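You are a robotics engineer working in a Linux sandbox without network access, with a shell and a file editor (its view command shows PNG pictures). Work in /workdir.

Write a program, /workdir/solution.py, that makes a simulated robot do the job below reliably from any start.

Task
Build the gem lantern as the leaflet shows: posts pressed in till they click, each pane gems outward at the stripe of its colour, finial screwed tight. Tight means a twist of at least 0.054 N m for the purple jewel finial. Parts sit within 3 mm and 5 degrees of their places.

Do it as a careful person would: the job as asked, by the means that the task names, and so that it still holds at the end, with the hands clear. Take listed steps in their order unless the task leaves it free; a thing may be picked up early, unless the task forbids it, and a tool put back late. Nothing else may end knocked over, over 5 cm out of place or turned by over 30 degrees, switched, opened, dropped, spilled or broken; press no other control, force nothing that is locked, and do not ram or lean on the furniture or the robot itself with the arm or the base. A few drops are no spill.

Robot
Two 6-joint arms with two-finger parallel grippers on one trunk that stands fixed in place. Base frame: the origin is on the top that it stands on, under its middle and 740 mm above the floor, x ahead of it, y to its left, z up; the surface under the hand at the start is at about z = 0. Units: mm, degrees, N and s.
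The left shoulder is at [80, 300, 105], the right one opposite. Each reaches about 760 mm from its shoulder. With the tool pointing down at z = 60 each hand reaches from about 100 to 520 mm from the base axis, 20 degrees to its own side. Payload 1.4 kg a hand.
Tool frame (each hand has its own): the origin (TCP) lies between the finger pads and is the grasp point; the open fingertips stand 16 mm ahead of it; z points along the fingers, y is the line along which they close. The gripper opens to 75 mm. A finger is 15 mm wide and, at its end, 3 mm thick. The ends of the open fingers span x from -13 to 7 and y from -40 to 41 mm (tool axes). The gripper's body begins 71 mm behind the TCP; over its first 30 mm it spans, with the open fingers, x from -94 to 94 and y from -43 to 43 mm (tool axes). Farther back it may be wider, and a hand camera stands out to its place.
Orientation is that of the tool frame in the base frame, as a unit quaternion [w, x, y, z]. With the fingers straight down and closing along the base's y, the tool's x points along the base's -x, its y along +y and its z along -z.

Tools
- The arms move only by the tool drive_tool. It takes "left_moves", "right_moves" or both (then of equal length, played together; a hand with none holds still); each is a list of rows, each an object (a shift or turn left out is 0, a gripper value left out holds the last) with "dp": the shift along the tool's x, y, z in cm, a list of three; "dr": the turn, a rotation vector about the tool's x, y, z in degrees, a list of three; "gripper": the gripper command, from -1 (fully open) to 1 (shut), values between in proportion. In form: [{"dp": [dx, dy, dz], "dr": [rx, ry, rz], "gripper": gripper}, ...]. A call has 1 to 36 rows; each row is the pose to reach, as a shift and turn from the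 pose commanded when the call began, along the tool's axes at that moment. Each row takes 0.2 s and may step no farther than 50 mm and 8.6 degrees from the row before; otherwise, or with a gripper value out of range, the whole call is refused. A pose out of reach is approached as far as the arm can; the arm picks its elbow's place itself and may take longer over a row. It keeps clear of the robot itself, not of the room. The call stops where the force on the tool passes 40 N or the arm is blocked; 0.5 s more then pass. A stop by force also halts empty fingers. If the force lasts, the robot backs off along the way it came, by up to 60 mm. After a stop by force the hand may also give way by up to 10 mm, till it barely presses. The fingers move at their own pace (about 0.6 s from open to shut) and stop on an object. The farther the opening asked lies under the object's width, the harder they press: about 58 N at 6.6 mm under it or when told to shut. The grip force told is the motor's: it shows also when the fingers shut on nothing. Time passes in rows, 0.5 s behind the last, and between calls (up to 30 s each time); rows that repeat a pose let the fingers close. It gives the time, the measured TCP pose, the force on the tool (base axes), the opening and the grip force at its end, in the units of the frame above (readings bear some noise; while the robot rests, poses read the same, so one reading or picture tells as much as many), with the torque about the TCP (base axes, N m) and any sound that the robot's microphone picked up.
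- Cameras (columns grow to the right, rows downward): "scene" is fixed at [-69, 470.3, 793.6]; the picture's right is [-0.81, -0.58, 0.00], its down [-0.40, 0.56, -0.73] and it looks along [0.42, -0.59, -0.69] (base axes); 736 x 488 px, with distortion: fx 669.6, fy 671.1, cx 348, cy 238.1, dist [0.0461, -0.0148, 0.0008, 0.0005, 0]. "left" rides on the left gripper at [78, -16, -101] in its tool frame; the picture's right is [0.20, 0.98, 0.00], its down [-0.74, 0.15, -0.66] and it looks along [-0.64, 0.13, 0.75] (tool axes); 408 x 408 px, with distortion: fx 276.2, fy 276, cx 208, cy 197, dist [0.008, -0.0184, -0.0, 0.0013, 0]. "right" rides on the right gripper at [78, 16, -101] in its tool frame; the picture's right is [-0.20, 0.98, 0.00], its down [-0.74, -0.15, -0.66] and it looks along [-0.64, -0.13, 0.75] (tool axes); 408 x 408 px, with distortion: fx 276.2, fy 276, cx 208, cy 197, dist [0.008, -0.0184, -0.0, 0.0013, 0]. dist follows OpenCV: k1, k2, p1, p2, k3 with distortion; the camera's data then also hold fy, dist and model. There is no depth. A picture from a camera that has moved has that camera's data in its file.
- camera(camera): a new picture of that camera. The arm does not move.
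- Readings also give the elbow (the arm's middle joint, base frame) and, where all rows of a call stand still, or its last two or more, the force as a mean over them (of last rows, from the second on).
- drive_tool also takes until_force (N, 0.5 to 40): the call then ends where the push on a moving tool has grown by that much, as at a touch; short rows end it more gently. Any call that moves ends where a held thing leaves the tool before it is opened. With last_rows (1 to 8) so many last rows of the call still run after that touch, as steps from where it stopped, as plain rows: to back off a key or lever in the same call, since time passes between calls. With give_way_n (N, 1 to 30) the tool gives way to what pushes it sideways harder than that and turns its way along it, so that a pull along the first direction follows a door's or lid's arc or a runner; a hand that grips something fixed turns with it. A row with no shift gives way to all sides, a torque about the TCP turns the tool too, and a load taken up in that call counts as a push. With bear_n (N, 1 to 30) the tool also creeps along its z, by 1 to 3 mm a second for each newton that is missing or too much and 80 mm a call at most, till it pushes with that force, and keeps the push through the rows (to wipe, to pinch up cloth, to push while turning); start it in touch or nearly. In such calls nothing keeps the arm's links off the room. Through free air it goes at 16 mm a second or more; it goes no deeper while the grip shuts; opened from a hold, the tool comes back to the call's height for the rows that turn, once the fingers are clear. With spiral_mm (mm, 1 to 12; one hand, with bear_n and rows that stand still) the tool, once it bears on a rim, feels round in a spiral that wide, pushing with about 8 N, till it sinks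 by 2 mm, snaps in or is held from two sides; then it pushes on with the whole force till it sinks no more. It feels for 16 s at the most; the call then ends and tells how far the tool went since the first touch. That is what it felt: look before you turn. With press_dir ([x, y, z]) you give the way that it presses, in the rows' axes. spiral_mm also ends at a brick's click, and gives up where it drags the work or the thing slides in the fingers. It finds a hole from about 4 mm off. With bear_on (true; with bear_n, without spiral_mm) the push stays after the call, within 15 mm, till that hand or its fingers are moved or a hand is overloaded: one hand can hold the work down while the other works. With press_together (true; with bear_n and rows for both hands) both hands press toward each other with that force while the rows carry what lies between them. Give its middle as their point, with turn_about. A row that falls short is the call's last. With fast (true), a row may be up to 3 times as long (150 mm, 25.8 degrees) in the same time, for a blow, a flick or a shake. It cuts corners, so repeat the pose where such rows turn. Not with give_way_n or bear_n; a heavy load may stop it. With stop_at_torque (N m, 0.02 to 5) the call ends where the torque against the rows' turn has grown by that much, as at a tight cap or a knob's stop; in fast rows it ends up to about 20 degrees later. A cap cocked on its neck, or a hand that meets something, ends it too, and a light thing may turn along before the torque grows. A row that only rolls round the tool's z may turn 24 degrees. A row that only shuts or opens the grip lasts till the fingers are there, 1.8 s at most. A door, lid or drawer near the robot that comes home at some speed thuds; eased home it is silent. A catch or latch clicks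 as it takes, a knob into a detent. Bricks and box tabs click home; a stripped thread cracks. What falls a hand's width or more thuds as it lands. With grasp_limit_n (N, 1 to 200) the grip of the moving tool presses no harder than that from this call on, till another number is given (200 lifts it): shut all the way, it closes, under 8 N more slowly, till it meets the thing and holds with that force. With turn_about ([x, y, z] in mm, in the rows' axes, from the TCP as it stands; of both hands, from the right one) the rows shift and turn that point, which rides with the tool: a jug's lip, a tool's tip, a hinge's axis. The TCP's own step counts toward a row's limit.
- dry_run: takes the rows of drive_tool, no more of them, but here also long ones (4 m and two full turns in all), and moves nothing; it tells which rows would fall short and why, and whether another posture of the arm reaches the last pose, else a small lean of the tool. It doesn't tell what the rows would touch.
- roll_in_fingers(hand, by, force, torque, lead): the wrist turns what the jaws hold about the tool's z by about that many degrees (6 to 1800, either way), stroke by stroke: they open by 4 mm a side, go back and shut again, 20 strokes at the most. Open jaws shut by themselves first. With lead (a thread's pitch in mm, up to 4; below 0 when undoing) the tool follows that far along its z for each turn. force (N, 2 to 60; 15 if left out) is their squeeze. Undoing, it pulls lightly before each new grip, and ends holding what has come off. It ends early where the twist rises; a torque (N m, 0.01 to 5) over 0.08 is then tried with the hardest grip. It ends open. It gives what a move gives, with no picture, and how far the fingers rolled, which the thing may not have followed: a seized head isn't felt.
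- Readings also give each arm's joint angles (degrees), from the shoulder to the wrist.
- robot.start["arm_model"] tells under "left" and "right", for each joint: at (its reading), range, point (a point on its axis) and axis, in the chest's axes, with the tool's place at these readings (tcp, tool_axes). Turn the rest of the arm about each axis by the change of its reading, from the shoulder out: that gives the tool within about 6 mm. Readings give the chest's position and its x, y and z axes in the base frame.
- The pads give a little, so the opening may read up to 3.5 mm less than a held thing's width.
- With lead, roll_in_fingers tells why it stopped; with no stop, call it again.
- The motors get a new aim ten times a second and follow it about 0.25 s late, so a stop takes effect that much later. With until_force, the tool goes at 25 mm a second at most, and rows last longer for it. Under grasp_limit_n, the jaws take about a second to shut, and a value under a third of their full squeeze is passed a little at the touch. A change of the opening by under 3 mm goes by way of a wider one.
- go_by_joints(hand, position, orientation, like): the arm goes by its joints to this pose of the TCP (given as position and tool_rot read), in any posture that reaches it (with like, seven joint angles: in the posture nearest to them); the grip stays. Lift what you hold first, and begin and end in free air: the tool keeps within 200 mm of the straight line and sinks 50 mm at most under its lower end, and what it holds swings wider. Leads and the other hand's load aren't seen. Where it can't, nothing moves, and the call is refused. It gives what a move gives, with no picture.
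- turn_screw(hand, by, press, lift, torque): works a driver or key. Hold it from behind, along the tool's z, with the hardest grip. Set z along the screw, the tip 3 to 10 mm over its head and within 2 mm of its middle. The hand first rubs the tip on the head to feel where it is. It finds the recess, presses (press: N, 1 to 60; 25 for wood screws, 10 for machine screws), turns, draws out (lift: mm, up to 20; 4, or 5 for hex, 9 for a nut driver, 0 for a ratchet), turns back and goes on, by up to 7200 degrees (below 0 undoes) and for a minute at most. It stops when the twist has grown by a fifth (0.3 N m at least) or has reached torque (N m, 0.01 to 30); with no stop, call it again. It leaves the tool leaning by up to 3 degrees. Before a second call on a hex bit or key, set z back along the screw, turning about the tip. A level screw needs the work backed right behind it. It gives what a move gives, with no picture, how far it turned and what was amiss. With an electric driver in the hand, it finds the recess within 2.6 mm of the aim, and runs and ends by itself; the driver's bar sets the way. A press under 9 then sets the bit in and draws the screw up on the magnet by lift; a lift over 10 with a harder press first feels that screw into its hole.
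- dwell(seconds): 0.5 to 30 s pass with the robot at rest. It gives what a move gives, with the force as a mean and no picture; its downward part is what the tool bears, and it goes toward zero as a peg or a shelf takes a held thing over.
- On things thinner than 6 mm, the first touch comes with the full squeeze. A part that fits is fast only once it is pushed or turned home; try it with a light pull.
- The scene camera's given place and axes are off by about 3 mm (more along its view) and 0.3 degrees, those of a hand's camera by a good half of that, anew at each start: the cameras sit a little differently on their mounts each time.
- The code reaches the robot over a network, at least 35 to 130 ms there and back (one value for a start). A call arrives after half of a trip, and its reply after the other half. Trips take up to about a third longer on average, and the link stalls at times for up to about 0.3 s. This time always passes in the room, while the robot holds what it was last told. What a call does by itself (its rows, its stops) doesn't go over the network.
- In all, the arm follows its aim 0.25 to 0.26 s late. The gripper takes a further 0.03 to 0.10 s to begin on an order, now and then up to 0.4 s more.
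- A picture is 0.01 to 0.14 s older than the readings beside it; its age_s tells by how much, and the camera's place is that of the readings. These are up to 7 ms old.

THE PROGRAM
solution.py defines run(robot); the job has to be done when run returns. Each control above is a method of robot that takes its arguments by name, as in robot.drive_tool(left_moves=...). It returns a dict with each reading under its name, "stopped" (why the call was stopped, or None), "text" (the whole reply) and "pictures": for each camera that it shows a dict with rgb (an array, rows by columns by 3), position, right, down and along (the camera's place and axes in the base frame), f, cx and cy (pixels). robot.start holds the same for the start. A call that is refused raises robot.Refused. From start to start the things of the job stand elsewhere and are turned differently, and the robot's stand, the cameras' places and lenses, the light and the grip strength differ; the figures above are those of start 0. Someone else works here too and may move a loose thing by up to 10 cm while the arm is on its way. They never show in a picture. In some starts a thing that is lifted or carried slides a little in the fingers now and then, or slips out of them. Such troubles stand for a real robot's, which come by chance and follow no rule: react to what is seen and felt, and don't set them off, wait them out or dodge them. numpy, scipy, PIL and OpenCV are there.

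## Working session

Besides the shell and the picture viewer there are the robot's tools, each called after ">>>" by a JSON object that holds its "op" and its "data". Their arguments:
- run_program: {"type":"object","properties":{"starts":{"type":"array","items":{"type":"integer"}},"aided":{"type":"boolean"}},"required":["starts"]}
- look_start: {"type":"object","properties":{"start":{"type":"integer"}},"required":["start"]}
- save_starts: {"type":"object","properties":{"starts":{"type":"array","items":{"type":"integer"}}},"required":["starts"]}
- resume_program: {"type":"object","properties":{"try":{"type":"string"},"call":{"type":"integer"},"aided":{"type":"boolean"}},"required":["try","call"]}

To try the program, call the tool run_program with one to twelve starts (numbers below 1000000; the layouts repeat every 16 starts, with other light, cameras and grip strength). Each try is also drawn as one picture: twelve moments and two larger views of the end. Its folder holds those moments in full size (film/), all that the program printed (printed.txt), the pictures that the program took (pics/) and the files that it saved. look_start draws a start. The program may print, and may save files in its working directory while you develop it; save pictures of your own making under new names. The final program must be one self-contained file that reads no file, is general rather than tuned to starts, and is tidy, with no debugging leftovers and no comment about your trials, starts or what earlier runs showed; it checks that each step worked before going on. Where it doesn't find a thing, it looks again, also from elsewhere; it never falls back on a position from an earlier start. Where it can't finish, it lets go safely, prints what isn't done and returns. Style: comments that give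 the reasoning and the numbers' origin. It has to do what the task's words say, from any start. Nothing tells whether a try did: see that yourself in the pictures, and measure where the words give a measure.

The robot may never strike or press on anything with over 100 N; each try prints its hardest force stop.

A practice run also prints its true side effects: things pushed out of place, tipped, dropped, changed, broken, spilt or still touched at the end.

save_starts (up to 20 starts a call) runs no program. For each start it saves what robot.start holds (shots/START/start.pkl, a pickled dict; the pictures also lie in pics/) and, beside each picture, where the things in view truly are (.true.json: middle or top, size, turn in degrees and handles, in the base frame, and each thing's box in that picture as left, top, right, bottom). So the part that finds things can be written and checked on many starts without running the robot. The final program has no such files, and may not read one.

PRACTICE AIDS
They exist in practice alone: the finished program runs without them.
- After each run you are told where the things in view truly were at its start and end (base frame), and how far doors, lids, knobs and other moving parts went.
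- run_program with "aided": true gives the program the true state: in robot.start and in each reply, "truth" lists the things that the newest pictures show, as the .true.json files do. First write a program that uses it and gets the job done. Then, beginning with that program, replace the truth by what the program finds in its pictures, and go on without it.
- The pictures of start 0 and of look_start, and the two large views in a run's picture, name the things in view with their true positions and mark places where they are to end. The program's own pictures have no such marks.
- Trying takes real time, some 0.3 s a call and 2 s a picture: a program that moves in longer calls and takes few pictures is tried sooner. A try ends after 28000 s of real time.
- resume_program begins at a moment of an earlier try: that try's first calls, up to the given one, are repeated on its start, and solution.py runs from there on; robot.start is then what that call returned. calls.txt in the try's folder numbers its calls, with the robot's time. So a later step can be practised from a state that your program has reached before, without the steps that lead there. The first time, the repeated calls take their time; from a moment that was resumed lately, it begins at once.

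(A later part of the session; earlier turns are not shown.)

```bash
cd /workdir && cp tmp/solution_045.py solution.py && md5sum solution.py && grep -n "FLAME\|\.grip\b\|grip=" src/*.py; grep -c "grasp_limit_n=20\|grasp_limit_n': 20" runs/053_*/out.txt; ls runs | tail -30
```

```text
3495417fca4c51832ffcd6752383d964  solution.py
src/40_world.py:10:        self.grip = None
src/60_arm.py:96:        if self.load() and self.width() < self.load().grip.width * 0.6:
src/80_plan.py:27:FLAME = Grip([(0, 48)], ROUND, 10, 8, 20, 20)  # for a candle in a corner too tight to get round it
src/80_plan.py:142:def plan(world, part, goal, grip=None):
src/80_plan.py:168:    return plan(world, part, goal, FLAME) if grip is GRIPS["candle"] else []
src/85_handle.py:24:        self.grasp, self.spot, self.grip = move.grasp, move.spot, move.grip
src/85_handle.py:66:        arm.travel(self.above(world.pose(part) @ self.grasp, world.pose(part)), self.grip.opening)
src/85_handle.py:78:        arm.grip(0, self.grip.squeeze, touching=True, rows=6)
src/85_handle.py:79:        if not -3 < arm.width() - self.grip.width < 4:  # the pads give by about 3 mm
src/85_handle.py:85:        part.grip = self.grip
src/85_handle.py:331:        arm.grip(self.grip.opening, touching=True)
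src/85_handle.py:345:        arm.grip(self.grip.opening, touching=True)
src/90_screw.py:60:        self.arm.grip(0, self.SQUEEZE, touching=True, rows=1)
src/90_screw.py:136:            arm.grip(GRIPS["finial"].opening, touching=True)
runs/053_start302/out.txt:1
runs/053_start318/out.txt:0
runs/053_start334/out.txt:0
runs/053_start350/out.txt:0
045_start1009
045_start1010
045_start1011
045_start1012
045_start1013
045_start1014
045_start1015
045_start1016
045_start1017
045_start1018
045_start1019
046_start1009
047_start1017
048_start1020
048_start1021
048_start1022
048_start1023
049_start1022
050_start302
050_start304
050_start308
050_start310
050_start318
050_start334
051_start302
052_start302
053_start302
053_start318
053_start334
053_start350
```

```bash
cd /workdir && grep -n "PLAN\|grasp_limit_n=20\|grasp_limit_n': 20" runs/053_start302/out.txt | cut -c1-260; cat runs/053_start302/printed.txt | tail -20; cat src/80_plan.py
```

```text
100:PLAN candle [('right', 0.7, 10)]
101:PLAN candle [('right', 0.7, 10)]
111:PLAN candle [('right', 0.8, 5)]
112:PLAN candle [('right', 0.8, 5)]
128:58 R pick>grip 6 grasp_limit_n=20 t128 [  99.6 -119.2   54.8] F [-0.5 -0.2  6.2] tz 0.01 w 6.9 g38  
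252:PLAN candle [('right', 0.6, 0)]
47 plan [('right', np.float64(0.7))]
73 hidden
119 candle in
calls 120 real 229 cpu 34
# ---------------------------------------------------------------- choosing hands and grasps

class Grip:
    """How a kind of part is held.

    `points` are places for the pads (forward, up; the best first), `yaws` suit its faces, `opening`
    is what the fingers come and go with, and `squeeze` is in N. Where the kit keeps the part upright
    in a rack or holder, it stands `sunk` that deep.
    """

    def __init__(self, points, yaws, pitch, width, opening, squeeze, sunk=0):
        self.yaws, self.width, self.opening = np.array(yaws), width, opening
        self.squeeze, self.sunk = squeeze, sunk
        pitches = np.arange(-pitch, pitch + 1, 5)
        variants = np.vstack([hold([ahead, 0, up], 0, pitches) for ahead, up in points])
        self.grasps = yawed(self.yaws)[:, None] @ variants


ROUND, SQUARE = range(0, 360, 15), range(0, 360, 90)
JEWEL = 20.0  # height of the finial's widest part
GRIPS = {"candle": Grip([(0, 23)], ROUND, 120, 38, 54, 30),
         "post": Grip(itertools.product((0, -5, 5), (85, 55, 25)), SQUARE, 120, 18, 34, 200, TENON),
         "pane": Grip(itertools.product((0, -12, 12, -23), (64, 54, 44, 74, 84)), (-90, 90), 60, 3.5, 16,
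                      200, HOLDER_TOP - BOARD_TOP),
         "roof": Grip([(0, 46)], SQUARE, 60, 28, 46, 200),
         "finial": Grip([(0, JEWEL), (-3, JEWEL), (3, JEWEL)], ROUND, 150, 25, 42, 20)}
FLAME = Grip([(0, 48)], ROUND, 10, 8, 20, 20)  # for a candle in a corner too tight to get round it
# A place for a part: its pose relative to a base part, how far it goes down into something there,
# and by how many degrees the hand must be able to turn it clockwise.
Spot = collections.namedtuple("Spot", "base pose depth twist", defaults=(0, 0))
Move = collections.namedtuple("Move", "cost hand grip grasp spot")
REGRASP = 3.0  # the cost of setting a part down and taking it anew


def spot_of(world, part):
    """The spot at which a part rests now."""
    pose = world.pose(part)
    depth = POST_HEIGHT if part.kind == "pane" and part.base else GRIPS[part.kind].sunk
    return Spot(part.base, inv(world.pose(part.base)) @ pose, depth if tilt_of(pose) < 30 else 0)


def lift_from(spot):
    """How far a part has to rise to be free; over the posts the arm has little height to spare."""
    return float(np.clip(spot.depth + 12, 28, POST_HEIGHT + 8))


def lifted(pose, height, lean=0.0):
    """A part's pose some way above its rest.

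    An upright hand can't reach as high as a pane has to go. The 5 mm funnels let the pane lean as
    it enters; below them it may use only half of the grooves' 1.4 mm of play, or it would jam.
    """
    limit = np.degrees(np.arctan2(0.7, POST_HEIGHT - 5 - height)) * np.clip(height / 60, 0, 1)
    return shift(UP * height) @ pose @ about(1, np.clip(lean, -limit, limit))


def best_lean(world, hand, pose, lift, grasps):
    """For each grasp, the lean that serves best on the way up, and the joints' room with it."""
    leans = np.array([0, -3, 3, -6, 6, -9, 9] if lift > 60 else [0])
    heights = (0, 76, 82, 88, lift) if lift > 60 else (0, lift)
    room = np.array([np.min([joint_room(world.joints_for(hand, lifted(pose, height, lean) @ grasps))
                             for height in heights], 0) for lean in leans])
    best = (np.minimum(room, 5).T - np.abs(leans) / 10).argmax(-1)
    return leans[best], np.choose(best, room)


def grasp_costs(world, part, grip, spot):
    """How awkward each hand, yaw and variant is for a part at a spot; infinite where impossible."""
    pose, lift = world.place(spot), lift_from(spot)
    grasps = grip.grasps.reshape(-1, 4, 4)
    tools = pose @ grasps
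    pads = carry(grasps, [[0, 0, PAD]])[:, 0]
    # The pads close about level, the tool points downward, and the part stays clear of the palm.
    sound = ((np.abs(tools[:, 2, 1]) < 0.4) & (tools[:, 2, 2] < -0.3)
             & (carry(inv(grasps), part.shape.corners)[..., 2].min(1) > -56))
    costs = np.full((len(HANDS), len(tools)), np.inf)
    for cost, hand in zip(costs, HANDS):
        lean, room = best_lean(world, hand, pose, lift, grasps)
        usable = np.flatnonzero(sound & (room > 1))
        if len(usable):
            obstacles = Obstacles(world, hand, [part], other_parked=True)
            joints = [world.joints_for(hand, shift(UP * z) @ tools[usable]) for z in (0, min(lift, 35))]
            gap = np.min([obstacles.hand_gaps(rows, grip.opening) for rows in joints], (0, 2))
            awkward = (((180 - tilt_of(tools[usable])) / 45)**2 + 3 * np.abs(tools[usable, 2, 1])
                       + (lean[usable] / 10)**2 + np.maximum(60 - joints[0][:, 2], 0) / 60
                       + 2 / room[usable] + 2 / np.maximum(gap, 1) + norm(pads[usable] - pads[0]) / 100)
            cost[usable] = np.where(gap > 1.5, awkward, np.inf)
        for move in part.failed:
            if move.hand == hand:
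                cost += 0.5 + 1.5 * (norm(rotvec(inv(move.grasp) @ grasps)) < 12)
    costs = costs.reshape(len(HANDS), len(grip.yaws), -1)
    steps = int(spot.twist * len(grip.yaws) / 360)
    return np.max([np.roll(costs, step, axis=1) for step in range(steps + 1)], 0)


def best_move(part, grip, here, there, spot):
    """The best one grasp for both ends of a move, given the costs at each of them."""
    total = here[:, :, None] + there[:, None]
    if part.kind == "pane":  # all other parts look the same from each of their yaws
        total[:, ~np.eye(len(grip.yaws), dtype=bool)] = np.inf
    hand, first, second, variant = np.unravel_index(total.argmin(), total.shape)
    return Move(total.min(), HANDS[hand], grip, grip.grasps[first, variant],
                spot._replace(pose=spot.pose @ yawed(grip.yaws[second] - grip.yaws[first])))


def slot(world, colour):
    """A pane's place between two posts, gems outward."""
    return Spot(world.plinth, yawed(STRIPE_YAW[colour]) @ shift(SOCKET, 0, 0), POST_HEIGHT)


def stops_for(world, part):
    """Spots where a part can be set down, to be taken anew by another hand or grasp."""
    others = [other for other in world.known() if other is not part]
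    if part.kind == "pane":
        spots = [slot(world, colour) for colour in STRIPE_YAW if all(post.built for post in world.posts)]
        spots += [Spot(None, shift(at(holder)), GRIPS["pane"].sunk) for holder in HOLDERS]
        return [spot._replace(pose=spot.pose @ yawed(facing)) for spot in spots for facing in (0, 180)
                if all(norm(at(world.pose(other)) - at(world.place(spot))) > 20
                       for other in others)]
    taken = np.vstack([BOARD.point[BOARD.solid > 0],
                       *(carry(world.pose(other), other.shape.point) for other in others)])
    places = np.stack(grid(np.arange(-200, 130, 20), np.arange(-360, 361, 20), [0]), 1)
    size = {"roof": 90, "post": 56}.get(part.kind, 35)
    room = np.array([norm((taken - place)[:, :2]).min() for place in places]) - size
    room[(np.abs(over_board(places)) < size) | (norm(places - at(world.pose(world.plinth))) < 100)] = -999
    attitudes = [] if part.kind == "post" else [np.eye(4)]
    # So close to the table a hand can tip a part by only 60 degrees; let go at 120, it lies down.
    tilt = tilt_of(world.pose(part))
    attitudes += [yawed(yaw) @ about(1, lying) @ shift(-part.shape.bulk)
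                  for lying, least in ((90, 45), (120, 150)) if tilt > least for yaw in range(0, 360, 60)]
    spots = []
    # About 330 mm ahead of the robot, a hand can take most attitudes.
    for handy in carry(world.pose(world.stand), [[330, y, 0] for y in (0, -200, 200)]):
        merit = np.minimum(room, 60) - norm(places - handy) / 5 - 999 * (room < 8)
        best = merit.argmax()
        spots += [Spot(None, resting(part.shape, shift(places[best]) @ attitude))
                  for attitude in attitudes if room[best] >= 8]
        room[norm(places - places[best]) < 60] = -999
    return spots


def plan(world, part, goal, grip=None):
    """The cheapest chain of moves that takes a part to a goal; empty if there is none."""
    grip = grip or GRIPS[part.kind]
    spots = [goal, spot_of(world, part), *stops_for(world, part)]

    @functools.cache
    def costs_at(k):
        return grasp_costs(world, part, grip, spots[k])

    order = itertools.count()
    queue = [(0.0, next(order), 1, [])]
    done = set()
    while queue:
        total, _, here, moves = heapq.heappop(queue)
        if here == 0:
            return moves
        if here in done:
            continue
        done.add(here)
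        for k in sorted(set(range(len(spots))) - done):
            move = best_move(part, grip, costs_at(here), costs_at(k), spots[k])
            if np.isfinite(move.cost):
                cost = total + move.cost + REGRASP * (k > 0)
                heapq.heappush(queue, (cost, next(order), k, moves + [move]))
            if k == 0 and move.cost < REGRASP + 1:
                break
    return plan(world, part, goal, FLAME) if grip is GRIPS["candle"] else []
```

```bash
cd /workdir && cat src/00_head.py src/95_run.py src/85_handle.py
```

```text
"""Builds the gem lantern: candle, four posts, four panes, roof and finial, in the leaflet's order.

The arms' readings are degrees off, while the parts fit to half a millimetre. So the edges of the
kit's shapes are matched to every picture, and one filter (World) learns from these matches both
the arms' errors and the parts' places. Scout finds things, plan chooses hands and grasps, Transfer
and Screw do the handling, and Builder checks each step and begins it anew after a mishap.
"""
import collections
import functools
import heapq
import itertools

import cv2
import numpy as np
from scipy import ndimage
from scipy.spatial import ConvexHull
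from scipy.spatial.transform import Rotation


# ---------------------------------------------------------------- the job

class Builder:
    """Takes the leaflet's steps in their order."""

    def __init__(self, robot):
        self.world = World(robot)
        self.arms = {hand: Arm(self.world, hand) for hand in HANDS}
        self.scout = Scout(self.world, self.arms)

    def build(self):
        world = self.world
        if not world.plinth.built:
            self.scout.get_bearings()
        self.install(world.candle, Spot(world.plinth, shift(0, 0, -RECESS_DEPTH), RECESS_DEPTH))
        # The sockets farthest from the rack come first, so that no post is carried over another.
        for post, quarter in zip(world.posts, (3, 2, 0, 1)):
            self.install(post, Spot(world.plinth, QUARTERS[quarter] @ shift(SOCKET, SOCKET, 0), TENON))
        # Within a step the order is free; it decides which slots and holders a pane can rest in.
        for step in (("yellow", "blue"), ("red", "green")):
            for colour in min(itertools.permutations(step), key=self.effort):
                self.install(world.panes[colour], slot(world, colour))
        on_posts = Spot(world.plinth, shift(0, 0, POST_HEIGHT - TRAY_DEPTH), TRAY_DEPTH)
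        self.install(world.roof, on_posts)
        self.install(world.finial, Spot(world.roof, shift(0, 0, KNOB_TOP), STUD, 60))
        world.roof.built = False  # it lies loose, so screwing may have shifted it
        self.install(world.roof, on_posts)

    def effort(self, colours):
        """The cost of putting two panes in, one after the other."""
        world = self.world
        first, second = (world.panes[colour] for colour in colours)
        goal, kept = slot(world, colours[0]), (first.base, first.anchor)
        plans = [plan(world, first, goal)]
        first.base, first.anchor = goal.base, goal.pose
        plans.append(plan(world, second, slot(world, colours[1])))
        first.base, first.anchor = kept
        return sum(sum(move.cost + REGRASP for move in moves) or 99 for moves in plans)

    def install(self, part, goal):
        """Gets a part into its place, starting anew from wherever it is after each mishap."""
        failures = 0
        for _ in range(14):
            if part.built:
                return
            try:
                self.scout.check_loose_parts(part)
                part.built = self.advance(part, goal)
            except Lost as lost:
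                print(f"{lost}; looking for it".capitalize())
            except Stuck as stuck:
                print(str(stuck).capitalize())
                failures += 1
                if failures == 4:
                    raise
        raise Stuck(f"the {part.name} doesn't stay in its place")

    def advance(self, part, goal):
        """Makes a part's next move; tells whether that finished it."""
        world = self.world
        lies_loose = part.kind not in ("post", "finial")
        if lies_loose and misfit(world, part, goal) < 3 and self.check_seat(part, goal):
            return True
        if not (part.fast and part.base):
            moves = plan(world, part, goal)
            if not moves:
                raise Stuck(f"neither hand can take the {part.name} to its place")
            part.fast = False
            try:
                self.arms[OTHER[moves[0].hand]].park()
                Transfer(world, self.arms[moves[0].hand], part, moves[0]).run()
            except Stuck:
                part.failed.append(moves[0])
                raise
            if len(moves) > 1:
                return False
        if part.kind == "finial":
            print(f"The finial bears a twist of {Screw(world, self.arms).run():.2f} N m")
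        return part.fast if part.kind == "post" else self.check_seat(part, goal)

    def check_seat(self, part, goal):
        """Whether a part sits in its place. One view may mislead, so a no gets two more."""
        world = self.world
        pose, seen = world.place(goal), spot_of(world, part)
        if misfit(world, part, goal) > 1 and not self.scout.confirm(part, pose, goal.base):
            part.hint = seen
            raise Lost(part)
        return misfit(world, part, goal) <= 1

    def stand_clear(self):
        for arm in self.arms.values():
            try:
                arm.park()
            except Stuck as stuck:
                print(str(stuck).capitalize())


def run(robot):
    builder = Builder(robot)
    try:
        builder.build()
    except Stuck as stuck:
        print(f"Gave up: {stuck}")
    builder.stand_clear()
    missing = [part.name for part in builder.world.kit if not part.built]
    print("Not done: " + ", ".join(missing) if missing else "Done: the lantern is built")
# ---------------------------------------------------------------- picking and placing

# Where to try next when a part meets a rim: again where it is seen to belong, then round about.
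RETRIES = [(0, 0), (0, 0), (0, 0), (1, 2), (-1, -2), (2, -1), (-2, 1),
           (0, 0), (-1.5, -3), (1.5, 3), (3, 0), (-3, 0)]


def misfit(world, part, spot):
    """How far a part is measured off a spot; 1 is the task's 3 mm or 5 degrees, less a margin for error."""
    error = inv(world.place(spot)) @ world.pose(part)
    if part.kind == "pane":  # its top shows best, and with that in both grooves, all of it is
        corners = np.array([[0, side * PANE_EDGE, PANE_HEIGHT] for side in (-1, 1)])
        return (np.abs(carry(error, corners) - corners) / [2.7, 9, 2.7]).max()
    askew = 0 if part.kind in ("candle", "finial") else wrap(yaw_of(error), 90)
    return max(norm(carry(error, part.shape.middle) - part.shape.middle) / 2.7,
               np.hypot(tilt_of(error), askew) / 4)


class Transfer:
    """One hand takes one part to one spot."""

    def __init__(self, world, arm, part, move):
        self.world, self.arm, self.part, self.move = world, arm, part, move
        self.grasp, self.spot, self.grip = move.grasp, move.spot, move.grip
        self.origin = spot_of(world, part)
        self.lean = 0.0
        self.slack = 0.0  # the strain that joint friction alone makes on the way down

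    def run(self):
        self.arm.heard = ""
        try:
            self.pick()
            try:
                self.lift()
                self.seat()
            except Stuck:
                self.put_back()
                raise
            self.release()
        except Lost:
            self.back_off()
            raise

    def goal(self):
        return self.world.place(self.spot)

    def above(self, tool, pose):
        """The tool raised until its fingertips clear the part, if that stands at a pose."""
        depth = carry(pose, self.part.shape.corners)[:, 2].max() - carry(tool, [0, 0, 2 * PAD])[2]
        return self.arm.reachable(shift(UP * max(depth + 12, 0)) @ tool)

    def sight(self):
        """The resting part's pose in a new picture; it is lost if its edges don't show."""
        share = self.world.track(self.world.look(self.arm.hand), self.part)
        if share is not None and share < 0.5:
            raise Lost(self.part)
        return self.world.pose(self.part)

    def missed(self):
        """The fingers didn't get round the part; another grasp is preferred next time."""
        self.part.failed.append(self.move)
        return Lost(self.part)

    def pick(self):
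        world, arm, part = self.world, self.arm, self.part
        arm.travel(self.above(world.pose(part) @ self.grasp, world.pose(part)), self.grip.opening)
        rest = self.sight()
        arm.line(self.above(rest @ self.grasp, rest))
        for limit in (12, 22):  # a first stop may be joint friction, which reads as up to 15 N
            stopped = arm.line(rest @ self.grasp, 10, touching=True, until_force=limit)
            rest = self.sight()
            if not stopped:
                break
        else:
            raise self.missed()
        arm.settle(rest @ self.grasp, within=1.0)
        self.origin = spot_of(world, part)
        arm.grip(0, self.grip.squeeze, touching=True, rows=6)
        if not -3 < arm.width() - self.grip.width < 4:  # the pads give by about 3 mm
            raise self.missed()
        # Flat pads set the part's place between them; along them it stays where it was seen.
        error = inv(arm.pose()) @ rest @ self.grasp
        error = shift(at(error) * [1, 0, 1]) @ turn(rotvec(error) * [0, 1, 0])
        world.attach(part, arm.hand, self.grasp @ inv(error), [0.6, 0.3, 0.6, 0.5, 0.8, 0.7])
        part.grip = self.grip

    def lift(self):
        world = self.world
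        rest, lift = world.place(self.origin), lift_from(self.origin)
        lean = best_lean(world, self.arm.hand, rest, lift, world.grasp(self.part))[0]
        self.bring([lifted(rest, lift * t, lean) for t in eased(int(lift / 6) + 4)])

    def bring(self, poses, touching=False, push=0, **options):
        """Leads the held part through poses, one to a row, pushing it down with some newtons."""
        grasp = self.world.grasp(self.part)
        aims = [self.arm.aim_for(pose @ grasp, -push * UP, at(pose)) for pose in poses]
        return self.arm.drive(self.arm.rows_to(aims[0], 6) + aims[1:] + aims[-1:] * 2,
                              touching=touching, **options)

    def hover(self, pose):
        """Carries the part to a pose and looks how it sits in the fingers now."""
        world, arm = self.world, self.arm
        arm.travel(arm.reachable(pose @ world.grasp(self.part)))
        self.watch()
        world.measure(world.look("scene"), self.part)

    def watch(self):
        self.world.track_load(self.world.look(self.arm.hand), self.part)
        if self.spot.base and self.world.plinth_gone:
            raise Stuck("the plinth is not where it was")

    def offset(self):
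        """Where the part is, seen from its goal."""
        return at(self.world.pose(self.part)) - at(self.goal())

    def over_spot(self):
        return norm(self.offset()[:2]) < 20

    def height(self):
        return self.offset()[2]

    def tool_at(self, height, aside=(0, 0)):
        return shift(aside, 0) @ lifted(self.goal(), height, self.lean) @ self.world.grasp(self.part)

    def align(self, height, aside=(0, 0)):
        self.arm.settle(self.tool_at(height, aside), at(inv(self.world.grasp(self.part))), 0.7)

    def strain(self, height):
        """By how many mm the part is held back from a height, with 3 N counted as another mm."""
        return self.height() - height + self.arm.force()[2] / 3

    def lower(self, height, aside=(0, 0)):
        """Lowers the part gently; tells whether it got there without meeting anything.

        Friction alone leaves the hand up to 2 mm short, a rim at least a peck's 3.5 mm.
        """
        self.arm.line(self.tool_at(height, aside), 3, touching=True)
        return self.strain(height) - self.slack < 3.2

    def approach(self, aside=(0, 0)):
        """Brings the part to just over the rim of its spot, with a last look on the way."""
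        self.arm.line(self.tool_at(self.spot.depth + 7, aside), 6)
        self.watch()
        self.align(self.spot.depth + 3, aside)
        self.slack = max(self.arm.force()[2] / 3, 0)

    def clicked(self):
        """Whether a post's catch was heard to snap in, and not to pop out again."""
        return self.part.kind == "post" and self.arm.heard.rfind("snap") > self.arm.heard.rfind("pop")

    def enter(self, feel=False):
        """Gets the part past the rim of its spot by short pecks.

        Feeling round may drag the plinth along, so it waits until a peck has missed twice.
        """
        depth, drift = self.spot.depth, np.zeros(2)
        for misses, retry in enumerate(RETRIES, 1):
            aside = retry - drift
            self.approach(aside)
            if (self.lower(depth - 3.5, aside) and self.lower(depth - 7, aside)) or self.clicked():
                return
            # Friction and play in the joints lead the part astray, but the same way each time.
            self.watch()
            drift = np.clip(self.offset()[:2] - aside, -2, 2)
            if feel and misses >= 2:
                self.align(depth + 3, retry - drift)
                self.arm.drive([self.arm.aim] * 3, touching=True, bear_n=4, spiral_mm=4,
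                               press_dir=(-self.arm.pose()[2, :3]).tolist())
                self.arm.relax()
                if self.height() < depth - 5 or self.clicked():
                    return
        raise Stuck(f"the {self.part.name} doesn't go in")

    def land(self):
        """Lowers the part until it bears on something."""
        for height in (2, 0, -2, -4):
            if not self.lower(height):
                break

    def seat(self):
        if self.part.kind == "post" and self.spot.base:
            self.seat_post()
        elif self.part.kind == "pane" and self.spot.depth:
            self.seat_pane()
        elif self.spot.twist:
            self.seat_finial()
        else:
            self.hover(lifted(self.goal(), self.spot.depth + 16))
            if self.spot.depth:
                self.enter()
            else:
                self.approach()
            self.land()

    def seat_post(self):
        self.hover(lifted(self.goal(), TENON + 14))
        self.enter(feel=True)
        self.lower(0.5)
        for force in (8, 14, 22, 30):  # the catch takes between 4 and 8 N
            if not self.clicked():
                pose = lifted(self.goal(), min(self.height(), 2))
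                self.bring([pose], True, force)
                # A caught post has sunk by about 2 mm; easing off to the old height would draw it out.
                self.bring([lifted(pose, -2) if self.clicked() else pose], True)
        if not self.clicked():
            raise Stuck(f"{self.part.name} doesn't click")

    def seat_pane(self):
        world, arm = self.world, self.arm
        lift = lift_from(self.spot)
        self.lean = best_lean(world, arm.hand, self.goal(), lift, world.grasp(self.part))[0]
        self.hover(lifted(self.goal(), lift + 3, self.lean))
        for aside in RETRIES:
            if self.thread_pane(aside) and self.slide_pane():
                self.land()
                return
            self.rise()
            self.watch()
        raise Stuck(f"the {self.part.name} doesn't go in")

    def thread_pane(self, aside):
        """Gets the pane's lower corners into two grooves, one after the other.

        The pane has only half a mm to spare in width. Tipped by 6 degrees, its lower corner is
        dipped into its groove and pushed home; that groove then guides the other corner in.
        A holder has no funnels, so there the other corner is also swung to and fro over its groove.
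        """
        world, arm, depth = self.world, self.arm, self.spot.depth
        grasp = world.grasp(self.part)
        inward, sway = (2.5, 0) if self.spot.base else (4, 3)

        def cornered(side, height, tip, outward, swing):
            return (lifted(self.goal(), depth + height, self.lean)
                    @ shift(aside[0], 0.6 * aside[1] + side * outward, 0)
                    @ pivot([0, side * PANE_EDGE, 0], yawed(swing) @ about(0, -side * tip)))

        def through(*keys):
            steps = np.vstack([np.linspace(*pair, 5)[1:] for pair in itertools.pairwise(keys)])
            poses = [cornered(side, *step) for step in steps]
            self.bring(poses, True)
            return self.strain(at(poses[-1])[2] - at(self.goal())[2]) - self.slack

        over, dipped, home = (4, 6, -inward, 0), (-4.5, 6, -inward, 0), (-4.5, 6, 4, 0)
        side = max((-1, 1), key=lambda side: joint_room(
            world.joints_for(arm.hand, cornered(side, *over) @ grasp)))
        arm.settle(cornered(side, *over) @ grasp, at(inv(grasp)), 0.8)
        self.slack = max(arm.force()[2] / 3, 0)
        if through(over, dipped) > 3.2:
            return False
        swings = [(-5, 1.5 - k, 4, sway * (-1)**k) for k in range(4)] if sway else [(-5, 0, 4, 0)]
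        return through(dipped, home, *swings, (-10, 0, 2, 0)) < 5 and self.lower(depth - 16)

    def slide_pane(self):
        """Slides the pane down, if it is seen to stand in both grooves; tells whether it got there."""
        self.watch()
        edges = [[0, side * PANE_EDGE, 0] for side in (-1, 1)]
        if np.abs(carry(inv(self.goal()) @ self.world.pose(self.part), edges)[:, 0]).max() > 5:
            return False
        for limit in (10, 20):  # a first stop may be joint friction
            top = self.height()
            if not self.bring([lifted(self.goal(), top + (4 - top) * t, self.lean) for t in eased(16)],
                              True, until_force=limit):
                break
        return self.height() < 12

    def seat_finial(self):
        """Sets the finial on the stud and turns it, wobbling a little, until the thread takes."""
        for yaw in (-self.spot.twist, 0):
            self.hover(lifted(self.goal() @ yawed(yaw), STUD + 14))
        for wobble in (1.5, 3, 3, 4.5):
            self.approach()
            self.lower(STUD - 1)
            pose = lifted(self.goal(), self.height() - 1)
            self.bring([shift(carry(yawed(720 * t), [wobble * np.sin(np.pi * t), 0, 0])) @ pose
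                        @ yawed(-self.spot.twist * t) for t in np.linspace(0, 1, 18)], True, 4)
            if self.on_stud() or not self.lift_off():
                self.part.fast = True
                return
        raise Stuck("the finial doesn't take the thread")

    def on_stud(self):
        """Whether the stud holds the finial back when the hand is led 5 mm to either side."""
        pose, side = self.world.pose(self.part), self.arm.pose()[:3, 1]
        places = []
        for way in (5, -5):
            self.bring([shift(way * side) @ pose], True, 1.5)
            self.watch()
            places.append(self.offset() @ side)
        self.bring([pose], True, 4)
        return places[0] - places[1] < 3.5 and abs(np.mean(places)) < 2

    def lift_off(self):
        """Tells whether the finial comes off the stud. If the roof comes along, both go back down."""
        world = self.world
        pose, height = world.pose(self.part), self.height()
        self.bring([lifted(pose, TRAY_DEPTH - 2)], True)
        before = world.belief()
        world.loosen(world.roof, [2, 2, 5, 1, 1, 1])
        world.look(self.arm.hand)
        if self.height() - height > (at(world.pose(self.part)) - at(pose))[2] / 2:
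            return True
        world.return_to(before)
        self.bring([pose], True, 4)
        return False

    def rise(self):
        """Draws the held part straight out of its spot."""
        low, lift = self.height(), lift_from(self.spot)
        if low < lift and self.over_spot():
            self.bring([lifted(self.goal(), low + (lift - low) * t, self.lean)
                        for t in eased(int((lift - low) / 6) + 4)])

    def put_back(self):
        """Returns the part to where it was taken from, or else sets it down where it is."""
        try:
            self.rise()
            self.spot, self.lean = self.origin, 0.0
            if self.over_spot() and self.height() < max(self.spot.depth - 5, 5):
                self.land()
            else:
                self.seat()
        except Stuck:
            self.arm.set_down()
            raise Lost(self.part) from None
        self.release()

    def release(self):
        """Lets go, withdraws, and looks where the part has come to rest."""
        world, arm, part = self.world, self.arm, self.part
        rest = lifted(self.goal(), THREAD) if self.spot.twist else self.goal()
        arm.grip(self.grip.opening, touching=True)
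        arm.relax()
        world.put(part, rest, [1, 1, 1.5, 1, 1, 1.5], self.spot.base)
        world.loosen(world.plinth, [0.3, 0.3, 0, 0, 0, 0.2])
        arm.line(self.above(arm.pose(), rest), 10)
        part.fast = part.fast or self.clicked()
        self.sight()

    def back_off(self):
        """Withdraws the empty hand. A lost part is likeliest at the nearer end of its way."""
        world, arm, part = self.world, self.arm, self.part
        part.hint = min(self.origin, self.spot, key=lambda spot: norm(
            (at(world.place(spot)) - at(arm.pose()))[:2]))
        world.forget(part)
        arm.grip(self.grip.opening, touching=True)
        arm.relax()
        arm.line(self.above(arm.pose(), world.place(part.hint)), 10)
```

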